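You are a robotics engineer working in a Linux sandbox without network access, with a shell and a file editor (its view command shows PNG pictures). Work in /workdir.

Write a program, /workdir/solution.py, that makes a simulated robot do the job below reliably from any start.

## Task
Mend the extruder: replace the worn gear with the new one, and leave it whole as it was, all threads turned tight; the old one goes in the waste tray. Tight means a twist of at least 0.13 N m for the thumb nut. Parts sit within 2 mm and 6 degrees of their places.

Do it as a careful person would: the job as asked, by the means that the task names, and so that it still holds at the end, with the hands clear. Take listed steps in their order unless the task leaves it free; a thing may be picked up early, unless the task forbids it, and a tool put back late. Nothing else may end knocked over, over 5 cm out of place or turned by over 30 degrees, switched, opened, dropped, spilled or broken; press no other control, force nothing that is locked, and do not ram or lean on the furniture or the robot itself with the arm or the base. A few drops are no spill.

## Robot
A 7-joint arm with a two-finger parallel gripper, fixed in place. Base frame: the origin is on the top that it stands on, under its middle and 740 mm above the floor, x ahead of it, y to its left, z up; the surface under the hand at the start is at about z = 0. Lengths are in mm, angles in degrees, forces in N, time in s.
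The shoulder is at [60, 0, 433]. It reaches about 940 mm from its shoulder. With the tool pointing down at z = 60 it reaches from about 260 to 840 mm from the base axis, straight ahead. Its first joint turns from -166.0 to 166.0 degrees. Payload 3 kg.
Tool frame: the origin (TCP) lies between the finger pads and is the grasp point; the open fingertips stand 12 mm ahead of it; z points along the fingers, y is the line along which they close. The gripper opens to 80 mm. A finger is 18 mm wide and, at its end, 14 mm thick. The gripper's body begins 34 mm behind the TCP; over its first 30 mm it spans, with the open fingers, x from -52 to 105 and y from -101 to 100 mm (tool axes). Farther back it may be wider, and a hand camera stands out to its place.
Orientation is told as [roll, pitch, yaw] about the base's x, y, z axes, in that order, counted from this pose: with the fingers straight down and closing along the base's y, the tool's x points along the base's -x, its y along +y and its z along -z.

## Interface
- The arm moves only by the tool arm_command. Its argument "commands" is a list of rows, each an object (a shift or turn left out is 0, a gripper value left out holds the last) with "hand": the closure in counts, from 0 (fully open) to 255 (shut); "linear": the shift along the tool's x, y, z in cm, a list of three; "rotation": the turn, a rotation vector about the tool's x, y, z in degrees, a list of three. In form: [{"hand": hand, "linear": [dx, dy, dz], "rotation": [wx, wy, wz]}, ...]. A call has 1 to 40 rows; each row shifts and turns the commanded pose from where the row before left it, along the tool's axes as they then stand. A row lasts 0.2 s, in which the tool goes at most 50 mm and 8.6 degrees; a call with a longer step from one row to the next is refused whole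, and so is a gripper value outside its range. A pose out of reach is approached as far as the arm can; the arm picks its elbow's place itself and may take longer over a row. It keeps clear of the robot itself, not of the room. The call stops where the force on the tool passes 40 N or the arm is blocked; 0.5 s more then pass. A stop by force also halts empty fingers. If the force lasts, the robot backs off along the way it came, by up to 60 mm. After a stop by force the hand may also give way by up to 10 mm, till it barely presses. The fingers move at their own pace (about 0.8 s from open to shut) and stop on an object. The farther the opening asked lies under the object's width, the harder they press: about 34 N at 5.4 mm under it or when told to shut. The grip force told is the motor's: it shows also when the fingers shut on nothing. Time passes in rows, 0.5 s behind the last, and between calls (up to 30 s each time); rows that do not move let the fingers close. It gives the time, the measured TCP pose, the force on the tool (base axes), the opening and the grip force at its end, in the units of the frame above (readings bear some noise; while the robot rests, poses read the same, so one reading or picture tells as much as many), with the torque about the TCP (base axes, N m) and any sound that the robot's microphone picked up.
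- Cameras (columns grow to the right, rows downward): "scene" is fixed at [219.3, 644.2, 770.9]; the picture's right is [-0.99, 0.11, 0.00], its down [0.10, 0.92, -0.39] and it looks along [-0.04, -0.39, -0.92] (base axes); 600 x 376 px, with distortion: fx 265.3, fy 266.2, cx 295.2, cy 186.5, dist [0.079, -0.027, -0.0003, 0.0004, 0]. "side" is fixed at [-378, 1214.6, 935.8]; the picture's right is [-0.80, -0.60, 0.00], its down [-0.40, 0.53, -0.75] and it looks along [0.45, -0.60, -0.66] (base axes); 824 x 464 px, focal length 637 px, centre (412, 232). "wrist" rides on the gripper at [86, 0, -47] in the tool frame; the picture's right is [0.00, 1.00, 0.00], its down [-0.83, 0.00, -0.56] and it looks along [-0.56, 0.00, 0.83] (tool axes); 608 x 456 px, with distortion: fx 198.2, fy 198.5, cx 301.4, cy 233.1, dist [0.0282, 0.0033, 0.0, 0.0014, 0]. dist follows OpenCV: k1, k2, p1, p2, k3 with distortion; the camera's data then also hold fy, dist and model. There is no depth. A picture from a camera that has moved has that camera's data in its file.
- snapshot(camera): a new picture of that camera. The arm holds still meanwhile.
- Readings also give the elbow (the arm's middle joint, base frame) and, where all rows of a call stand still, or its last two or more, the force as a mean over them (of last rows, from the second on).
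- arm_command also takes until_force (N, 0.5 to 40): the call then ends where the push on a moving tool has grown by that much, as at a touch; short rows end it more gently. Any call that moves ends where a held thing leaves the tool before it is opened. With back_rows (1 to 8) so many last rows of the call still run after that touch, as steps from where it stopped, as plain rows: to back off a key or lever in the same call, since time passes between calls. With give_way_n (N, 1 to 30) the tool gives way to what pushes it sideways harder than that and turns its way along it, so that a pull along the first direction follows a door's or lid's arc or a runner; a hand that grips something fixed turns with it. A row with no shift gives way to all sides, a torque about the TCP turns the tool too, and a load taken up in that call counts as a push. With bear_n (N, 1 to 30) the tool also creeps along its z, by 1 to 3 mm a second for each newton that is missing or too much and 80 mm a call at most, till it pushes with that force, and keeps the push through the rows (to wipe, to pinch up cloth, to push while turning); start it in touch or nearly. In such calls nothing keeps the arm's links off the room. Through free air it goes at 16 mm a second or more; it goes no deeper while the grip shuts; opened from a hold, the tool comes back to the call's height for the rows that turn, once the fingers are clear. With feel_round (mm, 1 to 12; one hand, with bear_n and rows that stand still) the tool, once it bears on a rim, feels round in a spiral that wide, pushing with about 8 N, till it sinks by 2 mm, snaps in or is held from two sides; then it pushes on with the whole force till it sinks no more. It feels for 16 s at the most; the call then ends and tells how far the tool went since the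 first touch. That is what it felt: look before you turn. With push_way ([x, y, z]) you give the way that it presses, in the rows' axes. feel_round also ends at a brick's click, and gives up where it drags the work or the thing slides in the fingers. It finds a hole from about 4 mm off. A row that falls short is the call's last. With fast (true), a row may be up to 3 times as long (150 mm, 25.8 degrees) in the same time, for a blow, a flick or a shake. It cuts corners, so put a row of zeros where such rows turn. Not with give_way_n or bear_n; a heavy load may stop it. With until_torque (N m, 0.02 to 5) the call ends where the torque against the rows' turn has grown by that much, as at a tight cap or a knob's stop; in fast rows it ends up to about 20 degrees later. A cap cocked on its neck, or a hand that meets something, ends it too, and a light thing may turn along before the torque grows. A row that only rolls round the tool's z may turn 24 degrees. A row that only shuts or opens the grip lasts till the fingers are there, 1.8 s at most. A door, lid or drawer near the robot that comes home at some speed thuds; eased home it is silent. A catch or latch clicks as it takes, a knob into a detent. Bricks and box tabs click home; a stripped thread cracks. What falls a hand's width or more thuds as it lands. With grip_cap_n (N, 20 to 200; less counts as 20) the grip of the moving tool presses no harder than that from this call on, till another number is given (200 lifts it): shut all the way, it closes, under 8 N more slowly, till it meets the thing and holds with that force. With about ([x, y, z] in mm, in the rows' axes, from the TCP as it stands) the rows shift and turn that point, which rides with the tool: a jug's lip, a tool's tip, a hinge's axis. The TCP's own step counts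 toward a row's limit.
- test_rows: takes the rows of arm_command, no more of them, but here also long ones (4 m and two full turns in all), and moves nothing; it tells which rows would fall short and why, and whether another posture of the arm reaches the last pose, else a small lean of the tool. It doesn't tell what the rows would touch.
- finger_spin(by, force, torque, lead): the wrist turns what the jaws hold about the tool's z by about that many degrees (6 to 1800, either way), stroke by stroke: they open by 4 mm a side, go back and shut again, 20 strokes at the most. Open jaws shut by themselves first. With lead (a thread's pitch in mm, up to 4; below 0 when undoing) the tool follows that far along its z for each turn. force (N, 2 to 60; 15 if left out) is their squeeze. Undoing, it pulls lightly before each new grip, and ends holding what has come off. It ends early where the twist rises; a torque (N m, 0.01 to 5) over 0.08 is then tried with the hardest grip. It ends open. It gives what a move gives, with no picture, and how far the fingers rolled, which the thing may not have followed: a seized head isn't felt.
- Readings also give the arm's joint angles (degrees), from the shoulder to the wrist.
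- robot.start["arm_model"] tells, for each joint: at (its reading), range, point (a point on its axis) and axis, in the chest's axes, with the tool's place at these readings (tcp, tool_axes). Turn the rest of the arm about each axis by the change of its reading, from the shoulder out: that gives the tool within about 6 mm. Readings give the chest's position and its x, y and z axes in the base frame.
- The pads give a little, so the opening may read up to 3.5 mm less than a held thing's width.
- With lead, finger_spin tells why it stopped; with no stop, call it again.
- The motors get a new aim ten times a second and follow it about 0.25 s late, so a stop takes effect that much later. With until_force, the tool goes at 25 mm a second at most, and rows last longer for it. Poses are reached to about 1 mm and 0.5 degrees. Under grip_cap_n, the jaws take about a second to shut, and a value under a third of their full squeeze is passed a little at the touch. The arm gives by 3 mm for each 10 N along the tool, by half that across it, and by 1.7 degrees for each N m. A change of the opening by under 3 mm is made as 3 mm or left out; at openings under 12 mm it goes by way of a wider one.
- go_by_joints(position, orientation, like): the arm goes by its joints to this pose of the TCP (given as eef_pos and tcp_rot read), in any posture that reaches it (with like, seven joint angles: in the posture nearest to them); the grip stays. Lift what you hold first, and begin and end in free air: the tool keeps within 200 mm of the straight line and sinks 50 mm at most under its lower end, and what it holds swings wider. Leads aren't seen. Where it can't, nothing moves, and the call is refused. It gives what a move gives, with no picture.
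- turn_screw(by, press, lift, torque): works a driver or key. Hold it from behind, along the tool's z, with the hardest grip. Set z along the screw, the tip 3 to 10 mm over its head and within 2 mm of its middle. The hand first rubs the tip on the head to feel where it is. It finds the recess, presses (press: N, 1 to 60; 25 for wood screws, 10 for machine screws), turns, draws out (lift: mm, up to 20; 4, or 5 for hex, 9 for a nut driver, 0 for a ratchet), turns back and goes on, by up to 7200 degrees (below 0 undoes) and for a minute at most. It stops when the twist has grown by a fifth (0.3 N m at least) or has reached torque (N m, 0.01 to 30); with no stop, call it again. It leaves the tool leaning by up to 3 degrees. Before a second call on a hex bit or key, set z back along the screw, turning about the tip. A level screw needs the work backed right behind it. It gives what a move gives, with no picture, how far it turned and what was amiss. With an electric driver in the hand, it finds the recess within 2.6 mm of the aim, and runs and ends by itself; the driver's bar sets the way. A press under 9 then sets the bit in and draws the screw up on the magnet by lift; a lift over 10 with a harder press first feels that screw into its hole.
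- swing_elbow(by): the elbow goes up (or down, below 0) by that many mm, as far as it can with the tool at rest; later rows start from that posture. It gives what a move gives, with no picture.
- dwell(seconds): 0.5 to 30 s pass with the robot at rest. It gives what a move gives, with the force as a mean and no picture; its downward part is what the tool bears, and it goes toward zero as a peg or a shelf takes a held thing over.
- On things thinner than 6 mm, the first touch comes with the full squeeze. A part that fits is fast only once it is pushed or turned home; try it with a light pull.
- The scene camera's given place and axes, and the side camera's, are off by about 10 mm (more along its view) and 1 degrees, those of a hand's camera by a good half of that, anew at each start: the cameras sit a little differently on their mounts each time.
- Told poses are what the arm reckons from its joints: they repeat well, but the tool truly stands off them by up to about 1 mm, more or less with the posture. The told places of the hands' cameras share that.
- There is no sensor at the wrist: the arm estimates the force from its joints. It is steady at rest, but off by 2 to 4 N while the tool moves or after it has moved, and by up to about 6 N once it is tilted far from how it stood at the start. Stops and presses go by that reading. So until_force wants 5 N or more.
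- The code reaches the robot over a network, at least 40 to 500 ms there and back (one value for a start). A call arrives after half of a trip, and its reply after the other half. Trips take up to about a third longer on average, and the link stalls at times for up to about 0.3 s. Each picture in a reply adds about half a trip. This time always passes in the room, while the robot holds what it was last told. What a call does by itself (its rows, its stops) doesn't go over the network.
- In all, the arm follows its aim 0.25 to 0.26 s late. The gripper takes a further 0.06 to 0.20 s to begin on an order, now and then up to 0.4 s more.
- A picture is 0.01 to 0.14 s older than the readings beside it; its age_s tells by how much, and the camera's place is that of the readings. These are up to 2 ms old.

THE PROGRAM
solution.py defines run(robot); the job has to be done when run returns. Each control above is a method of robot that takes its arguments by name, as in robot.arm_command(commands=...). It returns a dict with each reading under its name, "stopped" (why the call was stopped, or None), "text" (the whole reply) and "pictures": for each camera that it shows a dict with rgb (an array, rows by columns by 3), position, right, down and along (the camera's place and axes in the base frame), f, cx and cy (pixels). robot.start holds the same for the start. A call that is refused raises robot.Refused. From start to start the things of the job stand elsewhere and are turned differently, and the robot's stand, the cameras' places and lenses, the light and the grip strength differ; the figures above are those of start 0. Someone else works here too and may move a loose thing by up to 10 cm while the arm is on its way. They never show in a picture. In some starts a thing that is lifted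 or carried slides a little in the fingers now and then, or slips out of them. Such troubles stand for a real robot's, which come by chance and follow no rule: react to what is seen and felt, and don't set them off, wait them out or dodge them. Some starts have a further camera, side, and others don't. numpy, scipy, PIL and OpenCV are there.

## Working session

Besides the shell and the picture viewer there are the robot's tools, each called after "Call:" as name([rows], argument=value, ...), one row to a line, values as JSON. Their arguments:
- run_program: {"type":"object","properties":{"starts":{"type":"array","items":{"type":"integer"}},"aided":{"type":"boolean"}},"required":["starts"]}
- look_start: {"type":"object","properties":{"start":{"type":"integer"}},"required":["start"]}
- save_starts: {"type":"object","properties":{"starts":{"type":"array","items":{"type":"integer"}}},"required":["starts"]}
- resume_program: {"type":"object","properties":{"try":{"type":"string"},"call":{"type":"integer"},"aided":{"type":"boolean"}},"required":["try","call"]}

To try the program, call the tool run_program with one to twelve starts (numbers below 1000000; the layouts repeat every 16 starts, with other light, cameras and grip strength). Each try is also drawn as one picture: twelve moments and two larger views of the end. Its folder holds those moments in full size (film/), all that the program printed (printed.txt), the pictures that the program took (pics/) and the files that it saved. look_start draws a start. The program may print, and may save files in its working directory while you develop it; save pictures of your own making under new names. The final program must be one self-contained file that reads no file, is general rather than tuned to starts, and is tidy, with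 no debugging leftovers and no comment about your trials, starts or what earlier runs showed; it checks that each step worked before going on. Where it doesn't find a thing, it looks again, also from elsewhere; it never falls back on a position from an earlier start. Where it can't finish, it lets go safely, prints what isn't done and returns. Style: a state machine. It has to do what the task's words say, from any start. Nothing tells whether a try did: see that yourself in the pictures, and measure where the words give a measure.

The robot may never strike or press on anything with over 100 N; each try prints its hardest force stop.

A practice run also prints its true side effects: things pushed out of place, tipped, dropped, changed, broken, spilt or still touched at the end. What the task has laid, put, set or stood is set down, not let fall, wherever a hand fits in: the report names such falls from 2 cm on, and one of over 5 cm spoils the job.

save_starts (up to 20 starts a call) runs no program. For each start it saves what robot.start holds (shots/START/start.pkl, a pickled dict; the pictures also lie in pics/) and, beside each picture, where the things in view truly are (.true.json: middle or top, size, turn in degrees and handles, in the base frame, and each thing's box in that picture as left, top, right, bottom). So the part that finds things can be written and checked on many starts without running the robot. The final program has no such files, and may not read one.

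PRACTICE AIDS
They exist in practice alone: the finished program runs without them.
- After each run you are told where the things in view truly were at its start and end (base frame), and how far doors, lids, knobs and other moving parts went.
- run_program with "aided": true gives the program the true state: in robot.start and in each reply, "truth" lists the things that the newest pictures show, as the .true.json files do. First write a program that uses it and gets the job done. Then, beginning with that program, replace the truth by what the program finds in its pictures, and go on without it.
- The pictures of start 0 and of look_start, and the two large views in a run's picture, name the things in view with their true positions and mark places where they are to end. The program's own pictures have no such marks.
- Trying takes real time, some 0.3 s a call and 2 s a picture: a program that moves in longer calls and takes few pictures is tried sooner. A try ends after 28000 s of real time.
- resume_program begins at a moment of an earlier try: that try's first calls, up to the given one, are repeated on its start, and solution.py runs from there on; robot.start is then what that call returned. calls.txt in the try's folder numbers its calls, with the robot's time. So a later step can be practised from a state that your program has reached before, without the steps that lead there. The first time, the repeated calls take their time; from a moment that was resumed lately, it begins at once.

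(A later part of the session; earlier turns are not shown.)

View /workdir/v/side.png

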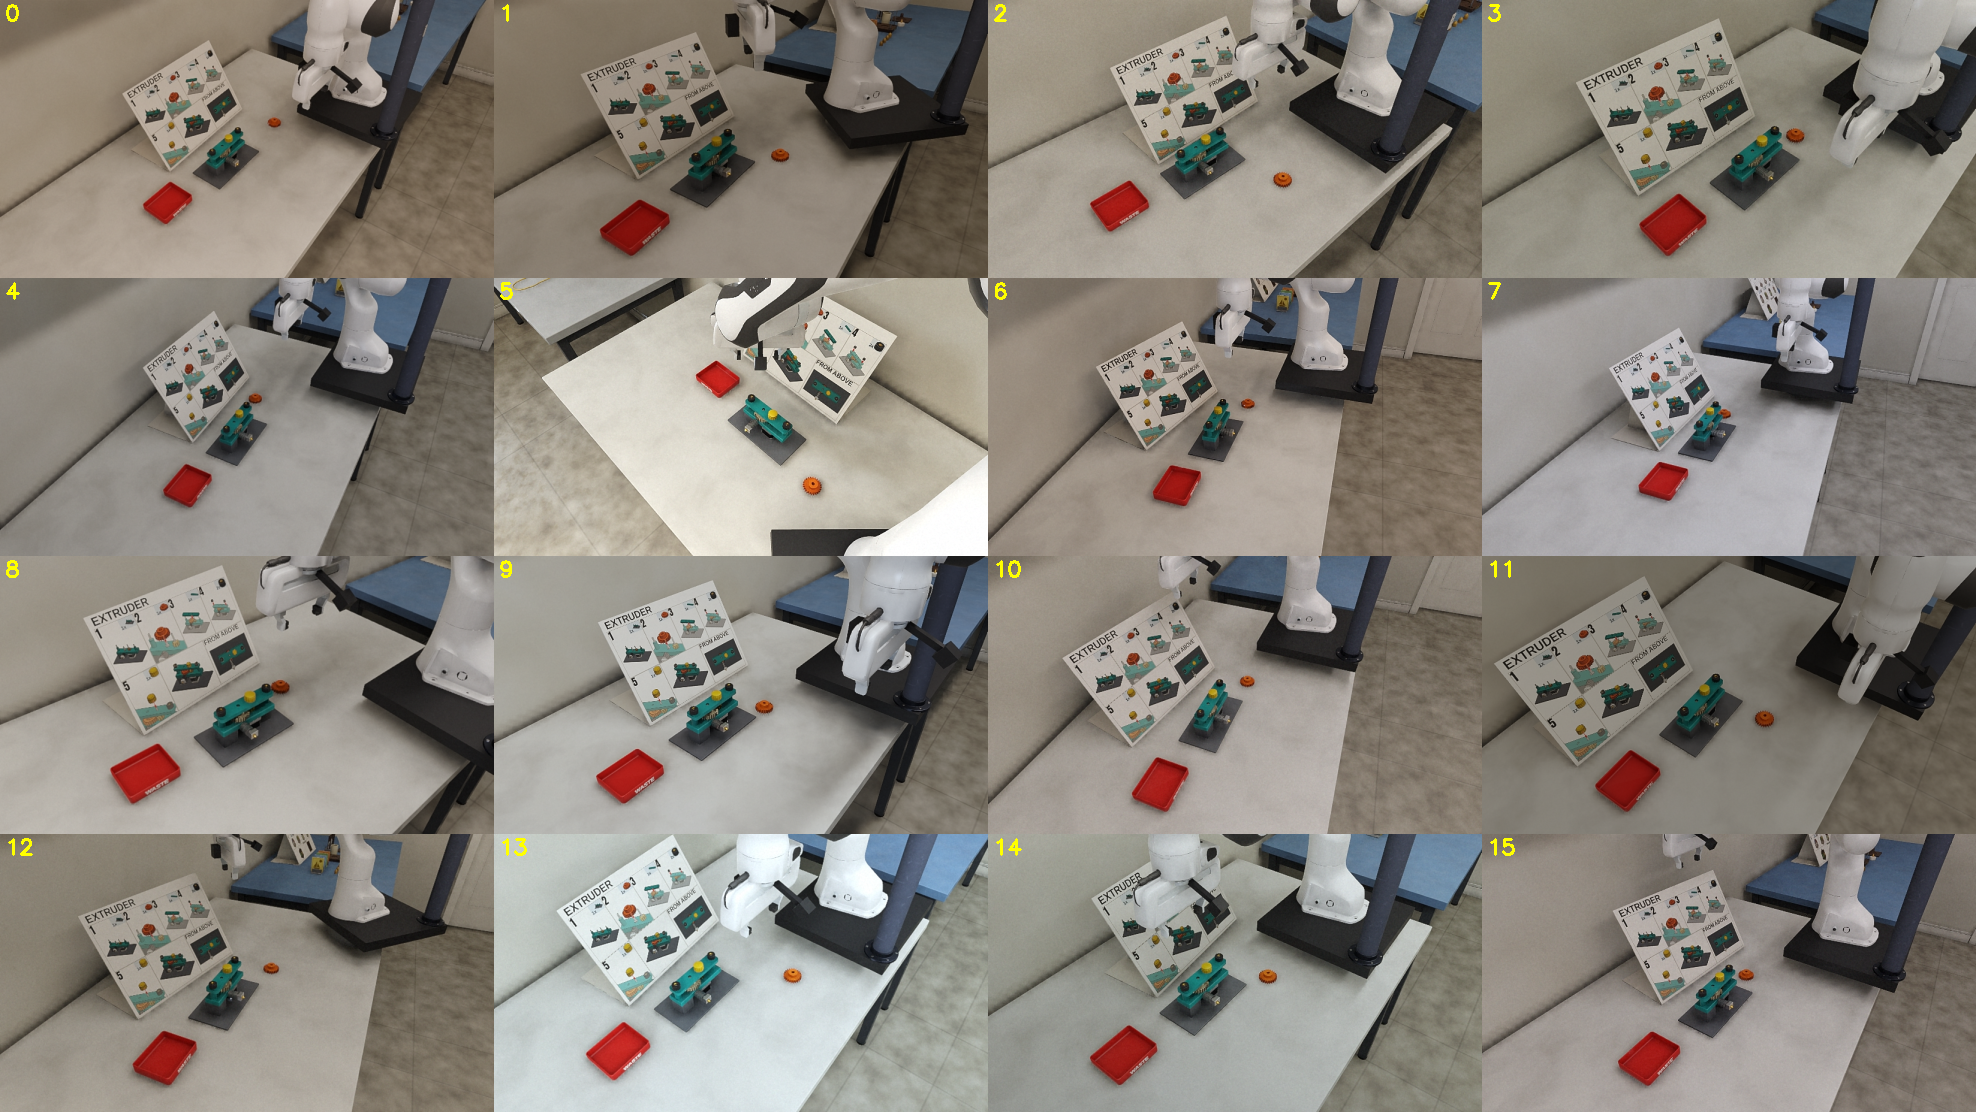

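View /workdir/v/scene.png

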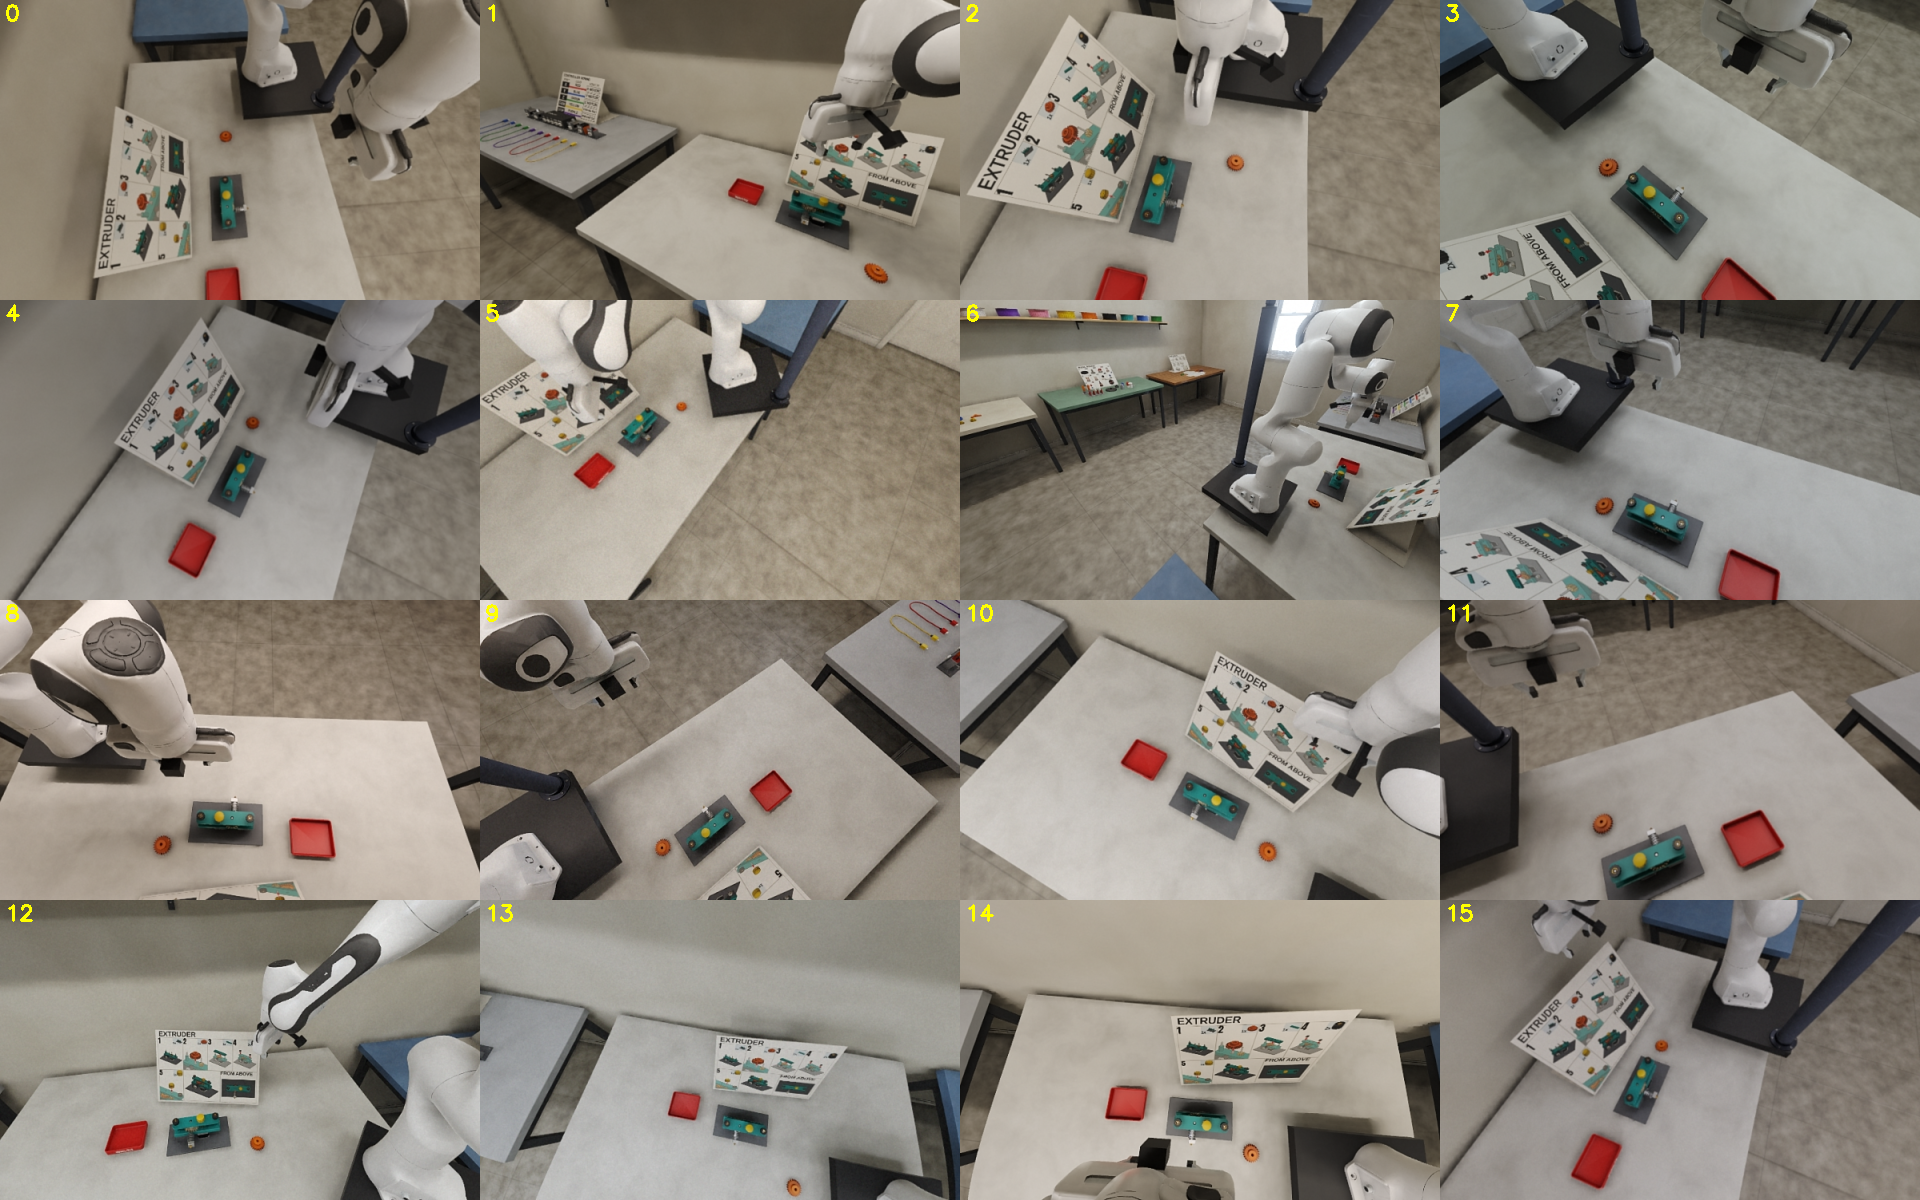

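View /workdir/v/wrist.png

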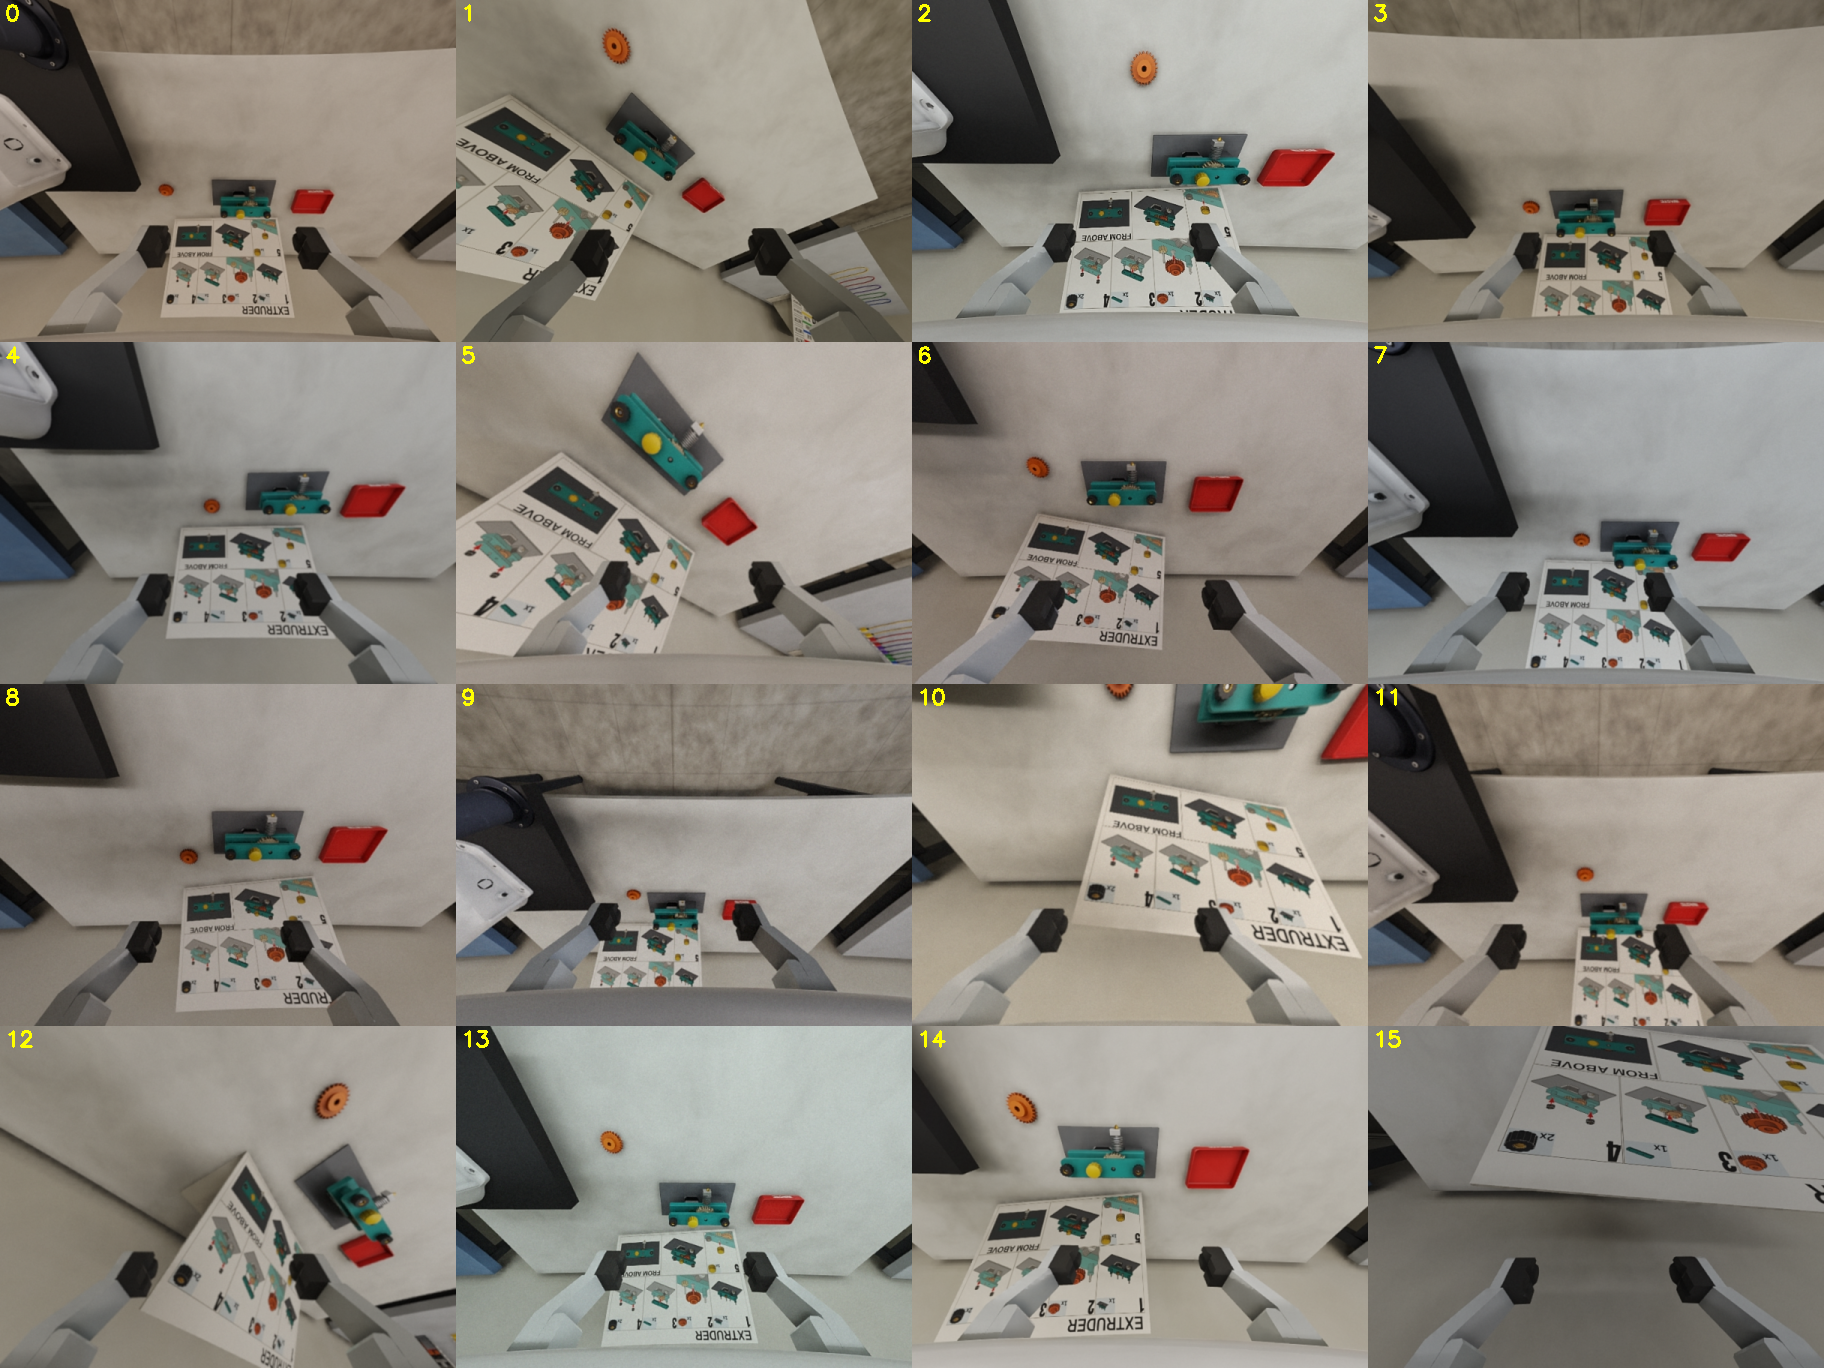

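```bash
cd /workdir; python3 -c "
import cv2,numpy as np
a=cv2.imread('shots/8/pics/000_side.png')[10:440,120:540]
cv2.imwrite('v/a.png',cv2.resize(a,None,fx=3,fy=3,interpolation=cv2.INTER_CUBIC))
a=cv2.imread('shots/10/pics/000_wrist.png')[100:400,200:608][::-1,::-1]
cv2.imwrite('v/b.png',cv2.resize(a,None,fx=3.5,fy=3.5,interpolation=cv2.INTER_CUBIC))
"
python3 -c "
import pickle,numpy as np
from scipy.spatial.transform import Rotation as Ro
np.set_printoptions(precision=3,suppress=True)
for i in range(16):
    s=pickle.load(open(f'shots/{i}/start.pkl','rb'))
    p=s['pictures']['wrist']
    R=Ro.from_euler('xyz',s['tcp_rot'],degrees=True).as_matrix()@np.diag([-1,1,-1])
    print(i,R.T@(p['position']-s['eef_pos']),R.T@p['along'],R.T@p['right'],p['f'],p['cx'],p['cy'],p['dist'],s['joint angles'],s['chest position'])
"
```

```text
0 [ 84.9   0.1 -47.7] [-0.562  0.001  0.827] [-0.001  1.    -0.001] 198.2 301.4 233.1 [0.028 0.003 0.    0.001 0.   ] [53.5, -11.1, 47.7, 136.7, 10.5, 51.3, 94.0] [0.2, 0.0, 433.1]
1 [ 85.1  -0.6 -47.5] [-0.563 -0.001  0.827] [-0.003  1.    -0.   ] 198.2 301.4 233.1 [0.028 0.003 0.    0.001 0.   ] [32.9, -13.7, 1.8, 145.5, 0.6, 48.2, 34.3] [-0.1, 0.0, 433.0]
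2 [ 86.8   0.  -47.6] [-0.561 -0.001  0.828] [-0.001  1.     0.   ] 198.2 301.4 233.1 [0.028 0.003 0.    0.001 0.   ] [73.2, -17.0, 12.7, 159.0, 6.0, 37.8, 80.6] [0.1, -0.1, 432.9]
3 [ 79.2   0.6 -36.5] [-0.563  0.     0.827] [ 0.  1. -0.] 198.2 301.4 233.1 [0.028 0.003 0.    0.001 0.   ] [128.7, 15.8, -22.1, 121.8, 8.5, 43.8, 101.3] [-0.2, -0.0, 433.0]
4 [ 85.7  -0.4 -47.4] [-0.562 -0.     0.827] [-0.002  1.    -0.001] 198.2 301.4 233.1 [0.028 0.003 0.    0.001 0.   ] [69.6, -24.8, 1.8, 154.0, 1.0, 50.8, 70.6] [0.0, -0.0, 432.8]
5 [ 84.8   0.  -47.1] [-0.562 -0.001  0.827] [-0.001  1.     0.001] 198.2 301.4 233.1 [0.028 0.003 0.    0.001 0.   ] [29.1, 5.4, -0.4, 135.4, 0.0, 39.1, 28.6] [-0.2, 0.1, 433.1]
6 [ 84.8  -0.4 -47.3] [-0.562 -0.001  0.827] [0.    1.    0.001] 198.2 301.4 233.1 [0.028 0.003 0.    0.001 0.   ] [72.1, 1.7, 1.2, 127.0, -0.1, 51.3, 73.4] [-0.1, 0.1, 432.9]
7 [ 84.983   0.5   -47.252] [-0.562  0.001  0.827] [ 0.     1.    -0.001] 198.2 301.4 233.1 [0.028 0.003 0.    0.001 0.   ] [62.8, -16.7, 35.2, 156.1, 15.5, 38.7, 84.7] [0.2, 0.1, 432.9]
8 [ 85.2   0.  -47.7] [-0.562 -0.001  0.827] [-0.002  1.    -0.   ] 198.2 301.4 233.1 [0.028 0.003 0.    0.001 0.   ] [68.3, -11.5, 1.1, 149.9, 0.3, 41.6, 69.1] [-0.1, 0.0, 433.0]
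9 [ 86.4  -0.6 -47.5] [-0.562  0.001  0.827] [0.002 1.    0.   ] 198.2 301.4 233.1 [0.028 0.003 0.    0.001 0.   ] [125.3, 4.9, -11.5, 127.5, 1.3, 47.7, 113.0] [0.0, 0.2, 433.0]
10 [ 85.199   0.297 -47.3  ] [-0.561 -0.002  0.828] [0.    1.    0.002] 198.2 301.4 233.1 [0.028 0.003 0.    0.001 0.   ] [49.8, -10.4, 2.4, 146.3, 0.6, 44.1, 51.5] [0.1, 0.2, 432.9]
11 [ 84.982   0.531 -47.351] [-0.562 -0.003  0.827] [-0.001  1.     0.003] 198.2 301.4 233.1 [0.028 0.003 0.    0.001 0.   ] [56.5, -13.9, 50.7, 150.3, 17.0, 39.8, 93.1] [-0.1, -0.2, 433.1]
12 [ 85.313  -0.813 -47.45 ] [-0.561 -0.001  0.828] [-0.     1.     0.001] 198.2 301.4 233.1 [0.028 0.003 0.    0.001 0.   ] [32.0, -6.2, -42.9, 148.5, -7.0, 36.2, -4.6] [0.2, -0.1, 433.0]
13 [ 86.017   0.583 -47.549] [-0.562  0.001  0.827] [-0.     1.    -0.002] 198.2 301.4 233.1 [0.028 0.003 0.    0.001 0.   ] [74.7, -3.5, 21.0, 137.6, 1.6, 45.5, 94.4] [0.1, -0.0, 433.0]
14 [ 86.3  -0.6 -47.5] [-0.562  0.     0.827] [ 0.  1. -0.] 198.2 301.4 233.1 [0.028 0.003 0.    0.001 0.   ] [84.9, 8.5, -0.3, 126.7, 0.0, 44.8, 84.6] [-0.1, 0.1, 433.0]
15 [ 86.599   0.551 -47.6  ] [-0.562 -0.001  0.827] [-0.     1.     0.002] 198.2 301.4 233.1 [0.028 0.003 0.    0.001 0.   ] [25.3, 1.9, 0.2, 134.6, 0.0, 43.5, 25.4] [0.1, 0.1, 433.1]
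```

View /workdir/v/a.png

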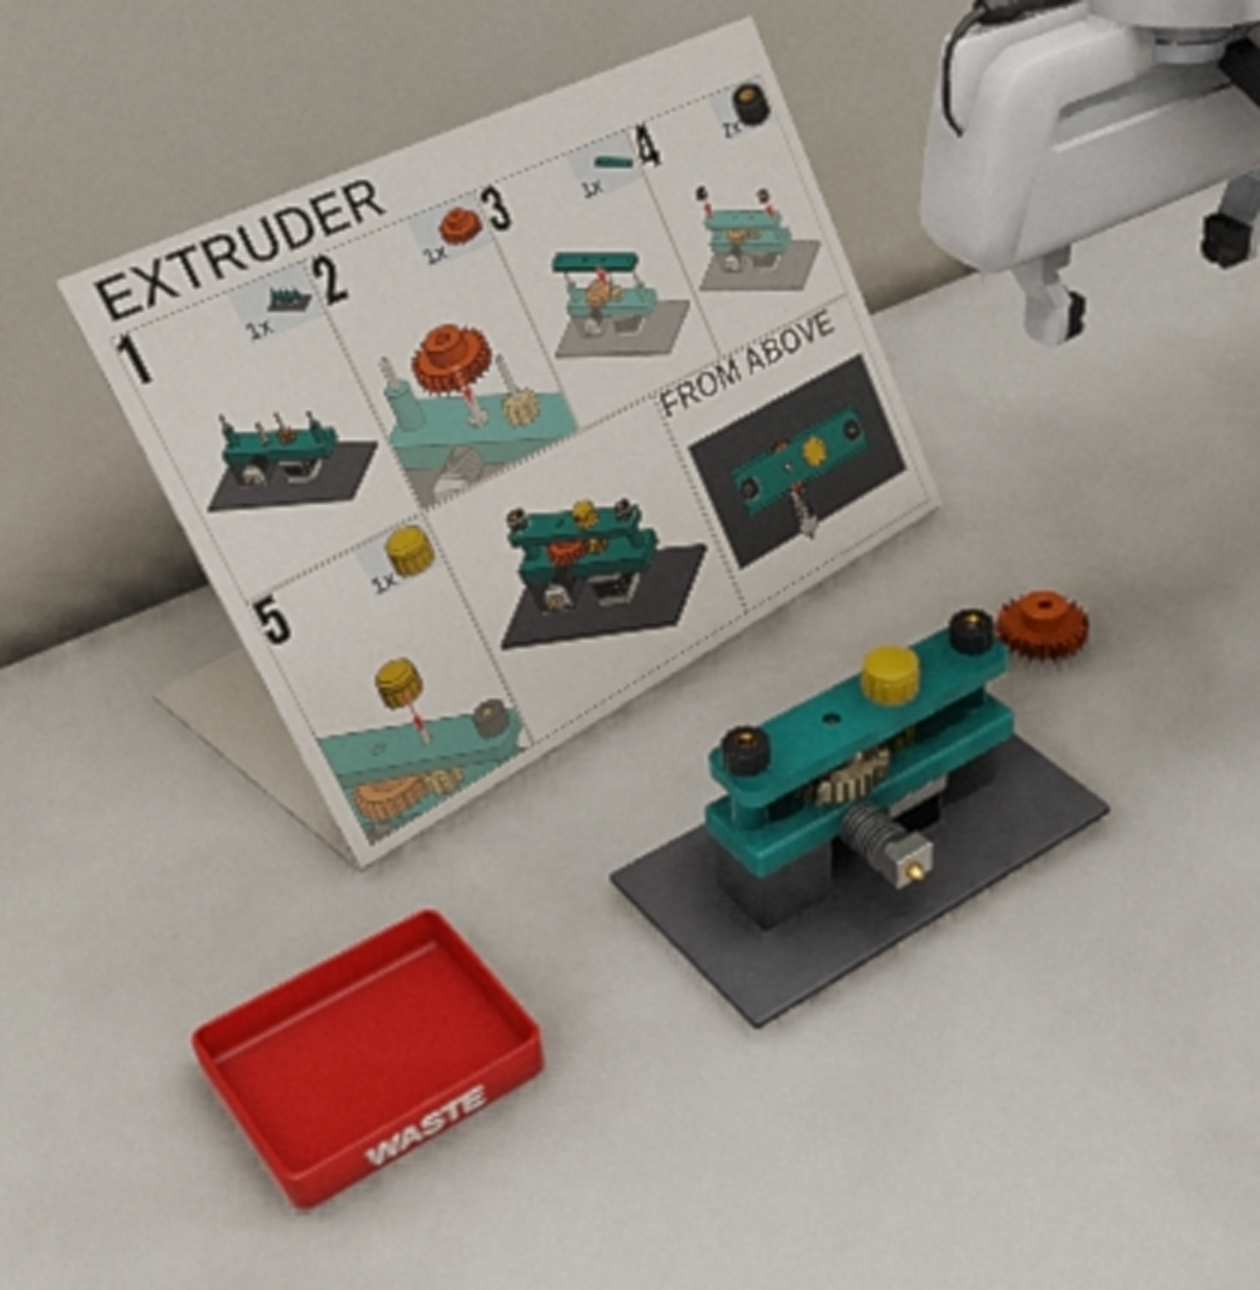

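View /workdir/v/b.png

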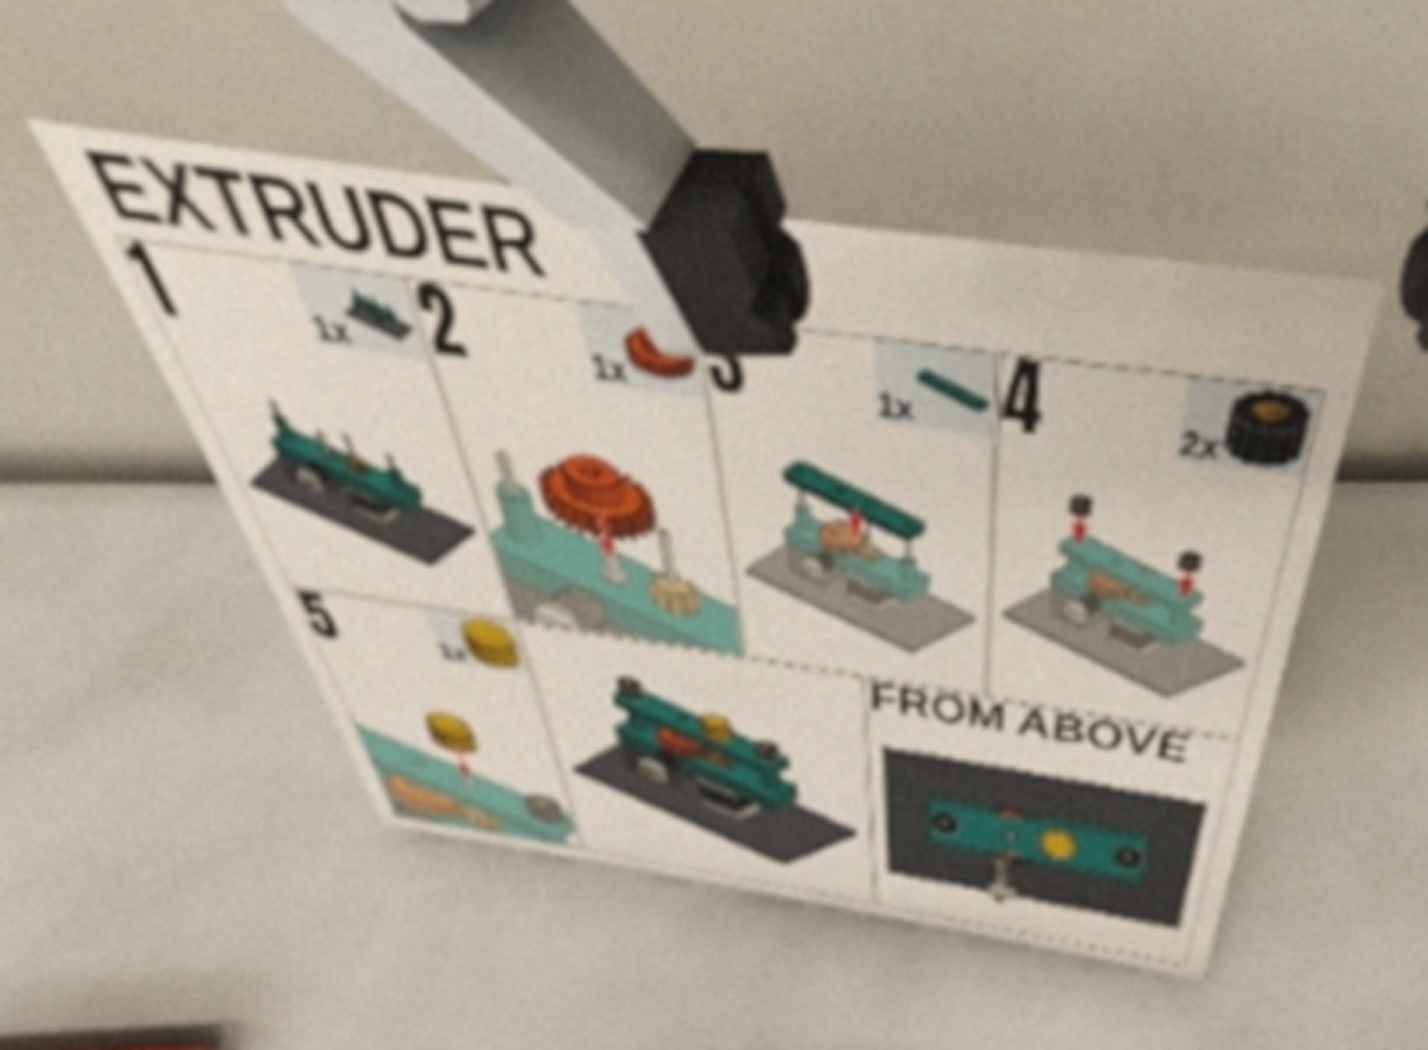

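```bash
cd /workdir; mkdir -p dev; cat > dev/base.py <<'EOF'
import math, time, pickle
import numpy as np, cv2
from scipy.spatial.transform import Rotation as Ro
np.set_printoptions(precision=2, suppress=True, linewidth=200)
DOWN = np.diag([-1., 1., -1.])
def rot(rpy): return Ro.from_euler('xyz', rpy, degrees=True).as_matrix() @ DOWN
class A:
    def __init__(s, robot):
        s.r = robot; s.last = robot.start; s.n = 0; s.shots = []
    @property
    def p(s): return np.array(s.last['eef_pos'], float)
    @property
    def R(s): return rot(s.last['tcp_rot'])
    def show(s, tag, full=False):
        l = s.last
        print(tag, 't', l['time_s'], 'p', l['eef_pos'], 'r', l['tcp_rot'], 'F', l['wrist_force'], 'T', l['torque'], 'w', l['grip_width'], l['finger_force'], 'stop', l['stopped'], list(l.get('pictures', {})))
        if full: print(l['text'])
    def rows(s, p, R, step=40., turn=8., p0=None, R0=None):
        p0 = s.p if p0 is None else p0; R0 = s.R if R0 is None else R0
        rv = Ro.from_matrix(R0.T @ R).as_rotvec()
        n = max(1, math.ceil(np.linalg.norm(p - p0) / step), math.ceil(np.degrees(np.linalg.norm(rv)) / turn))
        out = []
        for i in range(n):
            Ri = R0 @ Ro.from_rotvec(rv * i / n).as_matrix()
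            out.append({'linear': (Ri.T @ (p - p0) / n / 10).tolist(), 'rotation': np.degrees(rv / n).tolist()})
        return out
    def go(s, p, rpy=None, step=40., turn=8., hand=None, tag='go', full=False, rest=0, **kw):
        R = s.R if rpy is None else rot(rpy)
        rows = s.rows(np.array(p, float), R, step, turn) + [{'linear': [0, 0, 0]} for _ in range(rest)]
        if hand is not None: rows[0]['hand'] = hand
        for k in range(0, len(rows), 40):
            s.last = s.r.arm_command(commands=rows[k:k + 40], **kw)
        s.show(f'{tag} {np.array(p)} {rpy}', full)
    def cmd(s, rows, tag='cmd', full=True, **kw):
        s.last = s.r.arm_command(commands=rows, **kw); s.show(tag, full)
    def grip(s, mm, **kw):
        s.cmd([{'hand': int(round(255 * (1 - mm / 80)))}], tag=f'grip {mm}', full=False, **kw)
    def call(s, name, **kw):
        s.last = getattr(s.r, name)(**kw); s.show(f'{name} {kw}', True)
    def snap(s, cam='wrist', tag=''):
        r = s.r.snapshot(camera=cam)
        s.shots.append(dict(tag=tag, cam=cam, pic=r['pictures'][cam], p=s.p, R=s.R, truth=r.get('truth'), w=s.last['grip_width']))
        pickle.dump(s.shots, open('shots.pkl', 'wb'))
        return r
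def truth(r, name):
    t = r['truth']; t = t['things'] if isinstance(t, dict) else t
    return [o for o in t if o['name'] == name]
EOF
cat > dev/e1.py <<'EOF'
def run(robot):
    a = A(robot)
    print(robot.start['truth'])
    print([m for m in dir(robot) if not m.startswith('_')])
    c = np.array(truth(robot.start, 'gear cover')[0]['centre'])
    a.go([c[0]-50, c[1], 300], [0,0,0], full=True)
    r = a.snap(); print(r['text'], r.keys())
    a.go([c[0]-20, c[1], 200], [0,0,0]); a.snap()
    a.go([c[0], c[1], 140], [0,0,0]); a.snap()
    a.go([c[0]+60, c[1], 150], [0,0,0]); a.snap()
    a.go([c[0], c[1], 150], [0,0,45]); a.snap()
    a.go([c[0], c[1], 150], [0,0,90]); a.snap()
    a.go([c[0], c[1], 150], [0,0,-90]); a.snap()
    a.go([c[0], c[1], 150], [0,0,0])
    a.go([c[0]-40, c[1], 110], [0,-25,0]); a.snap()
    a.go([c[0], c[1], 200], [0,0,0])
    a.go([c[0]+50, c[1]-100, 220], [0,-15,0]); a.snap()
    a.snap('scene'); a.snap('side')
    for i in range(3): a.cmd([{'linear':[0,0,0]}], full=False)
    for i in range(3): a.cmd([{'linear':[0.02,0,0]}], full=False)
    print(robot.test_rows(commands=[{'linear':[0,50,0]}]))
EOF
cat dev/base.py dev/e1.py > solution.py
```

```text
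(no output)
```

Call:
run_program(starts=[0], aided=true)

```text
start 0: the program ran to its end; ended at 37 s after 29 calls; force stops 0; side effects: none; picture: runs/002_start0/film.png
truly, at the start (base frame, mm): new gear middle [220.0, 251.0, 11.0], turned 8.0 degrees; gear cover middle [234.0, 525.0, 91.0], turned -90.0 degrees; thumb nut middle [234.0, 591.0, 102.0], turned -90.0 degrees; thumb nut middle [234.0, 459.0, 102.0], turned -90.0 degrees; feed knob middle [234.0, 509.0, 105.0], turned -90.0 degrees; worn gear middle [234.0, 543.0, 75.0], turned -82.0 degrees; scrap top [264.0, 775.0, 4.0], turned -90.0 degrees; geared extruder middle [229.0, 525.0, 53.0], turned -90.0 degrees
truly, at the end (base frame, mm): new gear middle [220.0, 251.0, 11.0], turned 8.0 degrees; gear cover middle [234.0, 525.0, 91.0], turned -90.0 degrees; thumb nut middle [234.0, 591.0, 102.0], turned -90.0 degrees; thumb nut middle [234.0, 459.0, 102.0], turned -90.0 degrees; feed knob middle [234.0, 509.0, 105.0], turned -90.0 degrees; worn gear middle [234.0, 543.0, 75.0], turned -82.0 degrees; scrap top [264.0, 775.0, 4.0], turned -90.0 degrees; leaflet middle [463.0, 469.0, 133.0], turned -88.0 degrees; geared extruder middle [229.0, 525.0, 53.0], turned -90.0 degrees; waste tray middle [264.0, 775.0, 13.0], turned -90.0 degrees
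 [284.1, 424.8, 219.6] r [0.2, -14.6, 0.1] F [0.0, 0.5, 0.1] T [-0.04, -0.03, -0.15] w 80.0 0.0 stop None []
cmd t 32.0 p [284.2, 425.1, 219.6] r [0.0, -14.7, 0.0] F [-0.2, 0.7, 0.4] T [-0.04, -0.01, -0.12] w 80.0 0.0 stop None []
cmd t 33.0 p [284.2, 425.1, 219.6] r [0.0, -14.7, 0.0] F [-0.2, 0.7, 0.4] T [-0.03, 0.0, -0.13] w 80.0 0.0 stop None []
cmd t 34.0 p [284.2, 425.1, 219.6] r [0.0, -14.7, 0.0] F [-0.1, 0.7, 0.4] T [-0.06, -0.02, -0.15] w 80.0 0.0 stop None []
cmd t 35.0 p [284.2, 425.1, 219.6] r [0.0, -14.7, 0.0] F [-0.1, 0.7, 0.4] T [-0.05, -0.03, -0.13] w 80.0 0.0 stop None []
cmd t 36.0 p [284.2, 425.1, 219.6] r [0.0, -14.7, 0.0] F [-0.2, 0.7, 0.4] T [-0.06, 0.0, -0.13] w 80.0 0.0 stop None []
cmd t 37.0 p [284.2, 425.1, 219.6] r [0.0, -14.7, 0.0] F [-0.2, 0.6, 0.4] T [-0.04, -0.02, -0.15] w 80.0 0.0 stop None []
{'stopped': None, 'text': 'would fall short: row 1 (row 1: the arm is stretched; short by 136.0 mm and 0.0 degrees; no clear posture reaches the last pose from here)', 'would fall short': 'row 1 (row 1: the arm is stretched; short by 136.0 mm and 0.0 degrees; no clear posture reaches the last pose from here)', 'truth': [{'name': 'new gear', 'centre': [220.0, 251.0, 11.0], 'size': [51.0, 51.0, 22.0], 'yaw': 8.0, 'tilt': 0, 'foot_top_z': [0.0, 22.0]}, {'name': 'gear cover', 'centre': [234.0, 525.0, 91.0], 'size': [156.0, 36.0, 9.0], 'yaw': -90.0, 'tilt': 0, 'foot_top_z': [87.0, 96.0]}, {'name': 'thumb nut', 'centre': [234.0, 591.0, 102.0], 'size': [22.0, 22.0, 14.0], 'yaw': -90.0, 'tilt': 0, 'foot_top_z': [95.0, 109.0]}, {'name': 'thumb nut', 'centre': [234.0, 459.0, 102.0], 'size': [22.0, 22.0, 14.0], 'yaw': -90.0, 'tilt': 0, 'foot_top_z': [95.0, 109.0]}, {'name': 'feed knob', 'centre': [234.0, 509.0, 105.0], 'size': [26.0, 26.0, 17.0], 'yaw': -90.0,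 'tilt': 0, 'foot_top_z': [96.0, 113.0]}, {'name': 'worn gear', 'centre': [234.0, 543.0, 75.0], 'size': [51.0, 51.0, 22.0], 'yaw': -82.0, 'tilt': 0, 'foot_top_z': [64.0, 86.0]}, {'name': 'scrap', 'top': [264.0, 775.0, 4.0], 'size': [114.0, 94.0], 'yaw': -90.0}, {'name': 'leaflet', 'centre': [463.0, 469.0, 133.0], 'size': [420.0, 193.0, 265.0], 'yaw': -88.0, 'tilt': 0, 'foot_top_z': [0.0, 265.0]}, {'name': 'geared extruder', 'centre': [229.0, 525.0, 53.0], 'size': [220.0, 130.0, 106.0], 'yaw': -90.0, 'tilt': 0, 'foot_top_z': [0.0, 107.0]}, {'name': 'waste tray', 'centre': [264.0, 775.0, 13.0], 'size': [120.0, 100.0, 25.0], 'yaw': -90.0, 'tilt': 0, 'foot_top_z': [0.0, 25.0]}], 'pictures': {}}
```

```bash
cd /workdir; ls runs/002_start0 runs/002_start0/*/; tail -n +2 runs/002_start0/printed.txt | cut -c1-250 | head -50; head -8 runs/002_start0/calls.txt | cut -c1-200
cat > dev/sheet.py <<'EOF'
import sys,cv2,numpy as np
def sheet(ims,cols,name,scale=1.0,labels=None):
    h=max(i.shape[0] for i in ims); w=max(i.shape[1] for i in ims)
    out=[]
    for k,i in enumerate(ims):
        c=np.zeros((h,w,3),np.uint8); c[:i.shape[0],:i.shape[1]]=i
        c=cv2.resize(c,None,fx=scale,fy=scale,interpolation=cv2.INTER_CUBIC if scale>1 else cv2.INTER_AREA)
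        cv2.putText(c,str(labels[k] if labels else k),(4,16),0,0.5,(255,0,255),1); out.append(c)
    while len(out)%cols: out.append(np.zeros_like(out[0]))
    cv2.imwrite(name,np.vstack([np.hstack(out[k:k+cols]) for k in range(0,len(out),cols)]))
if __name__=='__main__':
    fs=sys.argv[4:]
    sheet([cv2.imread(f) for f in fs],int(sys.argv[2]),sys.argv[1],float(sys.argv[3]),[f.split('/')[-1][:-4] for f in fs])
EOF
python3 dev/sheet.py v/a.png 3 1 runs/002_start0/pics/*wrist.png
```

```text
runs/002_start0:
calls.txt
film
film.png
pics
printed.txt
shots.pkl
solution.py

runs/002_start0/film/:
00_0s.png
01_6s.png
02_6s.png
03_13s.png
04_19s.png
05_19s.png
06_26s.png
07_26s.png
08_30s.png
09_36s.png
10_36s.png
11_37s.png

runs/002_start0/pics/:
000_scene.json
000_scene.png
000_side.json
000_side.png
000_wrist.json
000_wrist.png
002_wrist.json
002_wrist.png
004_wrist.json
004_wrist.png
007_wrist.json
007_wrist.png
009_wrist.json
009_wrist.png
011_wrist.json
011_wrist.png
014_wrist.json
014_wrist.png
017_wrist.json
017_wrist.png
021_wrist.json
021_wrist.png
024_wrist.json
024_wrist.png
025_scene.json
025_scene.png
026_side.json
026_side.png
['Refused', 'start']
go [184. 525. 300.] [0, 0, 0] t 2.3 p [184.2, 525.9, 299.3] r [0.0, 0.1, 0.0] F [0.2, -0.9, 0.6] T [0.17, -0.1, -0.04] w 80.0 0.0 stop None []
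time_s: 2.3
eef_pos: [184.2, 525.9, 299.3]
tcp_rot: [0.0, 0.1, 0.0]
wrist_force: [0.2, -0.9, 0.6]
torque: [0.17, -0.1, -0.04]
grip_width: 80.0
finger_force: 0.0
joint angles: [41.0, 11.2, 36.0, 128.0, -9.4, 43.3, 83.3]
elbow: [124.1, 119.9, 729.9]
joints allow a turn about the tool's z of: [40.0, -320.0]
chest position: [0.3, 0.0, 433.1]
chest axes: [[1.0, -0.0001, 0.0], [0.0001, 1.0, 0.0], [0.0, 0.0, 1.0]]
taken dict_keys(['stopped', 'text', 'taken', 'truth', 'pictures'])
go [214. 525. 200.] [0, 0, 0] t 4.3 p [214.2, 524.5, 200.7] r [0.0, 0.0, 0.0] F [-0.7, 0.2, 0.0] T [-0.15, -0.18, 0.01] w 80.0 0.1 stop None []
go [234. 525. 140.] [0, 0, 0] t 6.1 p [233.5, 524.9, 139.6] r [0.0, 0.0, 0.0] F [-0.9, -0.7, 1.5] T [0.14, -0.12, -0.04] w 80.0 0.1 stop None []
go [294. 525. 150.] [0, 0, 0] t 7.7 p [294.3, 525.6, 150.7] r [0.0, 0.2, 0.1] F [-1.4, -0.4, 0.0] T [0.16, -0.24, 0.07] w 80.0 0.1 stop None []
go [234. 525. 150.] [0, 0, 45] t 10.2 p [234.2, 524.3, 150.0] r [-0.1, -0.3, 45.2] F [-0.3, -1.0, 0.2] T [-0.04, -0.02, -0.01] w 80.0 0.1 stop None []
go [234. 525. 150.] [0, 0, 90] t 12.6 p [233.7, 525.7, 149.4] r [0.1, 0.2, 89.8] F [0.7, -0.7, 0.0] T [0.0, -0.08, -0.03] w 80.0 0.0 stop None []
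go [234. 525. 150.] [0, 0, -90] t 19.2 p [234.9, 524.5, 149.0] r [0.2, 0.1, -90.1] F [-0.7, 1.6, 1.7] T [-0.14, -0.18, -0.03] w 80.0 0.0 stop None []
go [234. 525. 150.] [0, 0, 0] t 23.9 p [233.1, 526.3, 151.3] r [0.1, 0.1, 0.0] F [-0.7, -0.6, 0.4] T [-0.01, -0.09, -0.01] w 80.0 0.0 stop None []
go [194. 525. 110.] [0, -25, 0] t 26.1 p [193.6, 525.5, 110.1] r [-0.2, -24.8, 0.0] F [0.8, -0.3, 1.3] T [0.13, 0.06, -0.05] w 80.0 0.0 stop None []
go [234. 525. 200.] [0, 0, 0] t 28.2 p [233.3, 524.5, 199.6] r [-0.1, -0.2, 0.1] F [-1.0, -0.4, 0.2] T [0.06, -0.11, 0.14] w 80.0 0.1 stop None []
go [284. 425. 220.] [0, -15, 0] t 29.6 p [284.1, 424.8, 219.6] r [0.2, -14.6, 0.1] F [0.0, 0.5, 0.1] T [-0.04, -0.03, -0.15] w 80.0 0.0 stop None []
cmd t 32.0 p [284.2, 425.1, 219.6] r [0.0, -14.7, 0.0] F [-0.2, 0.7, 0.4] T [-0.04, -0.01, -0.12] w 80.0 0.0 stop None []
cmd t 33.0 p [284.2, 425.1, 219.6] r [0.0, -14.7, 0.0] F [-0.2, 0.7, 0.4] T [-0.03, 0.0, -0.13] w 80.0 0.0 stop None []
cmd t 34.0 p [284.2, 425.1, 219.6] r [0.0, -14.7, 0.0] F [-0.1, 0.7, 0.4] T [-0.06, -0.02, -0.15] w 80.0 0.0 stop None []
cmd t 35.0 p [284.2, 425.1, 219.6] r [0.0, -14.7, 0.0] F [-0.1, 0.7, 0.4] T [-0.05, -0.03, -0.13] w 80.0 0.0 stop None []
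cmd t 36.0 p [284.2, 425.1, 219.6] r [0.0, -14.7, 0.0] F [-0.2, 0.7, 0.4] T [-0.06, 0.0, -0.13] w 80.0 0.0 stop None []
cmd t 37.0 p [284.2, 425.1, 219.6] r [0.0, -14.7, 0.0] F [-0.2, 0.6, 0.4] T [-0.04, -0.02, -0.15] w 80.0 0.0 stop None []
{'stopped': None, 'text': 'would fall short: row 1 (row 1: the arm is stretched; short by 136.0 mm and 0.0 degrees; no clear posture reaches the last pose from here)', 'would fall short': 'row 1 (row 1: the arm is stretched; short by 136.0 mm and 0.0
1 2.3 s arm_command
2 2.6 s snapshot
3 4.3 s arm_command
4 4.6 s snapshot
5 6.1 s arm_command
6 6.4 s snapshot
7 7.7 s arm_command
8 8.0 s snapshot
```

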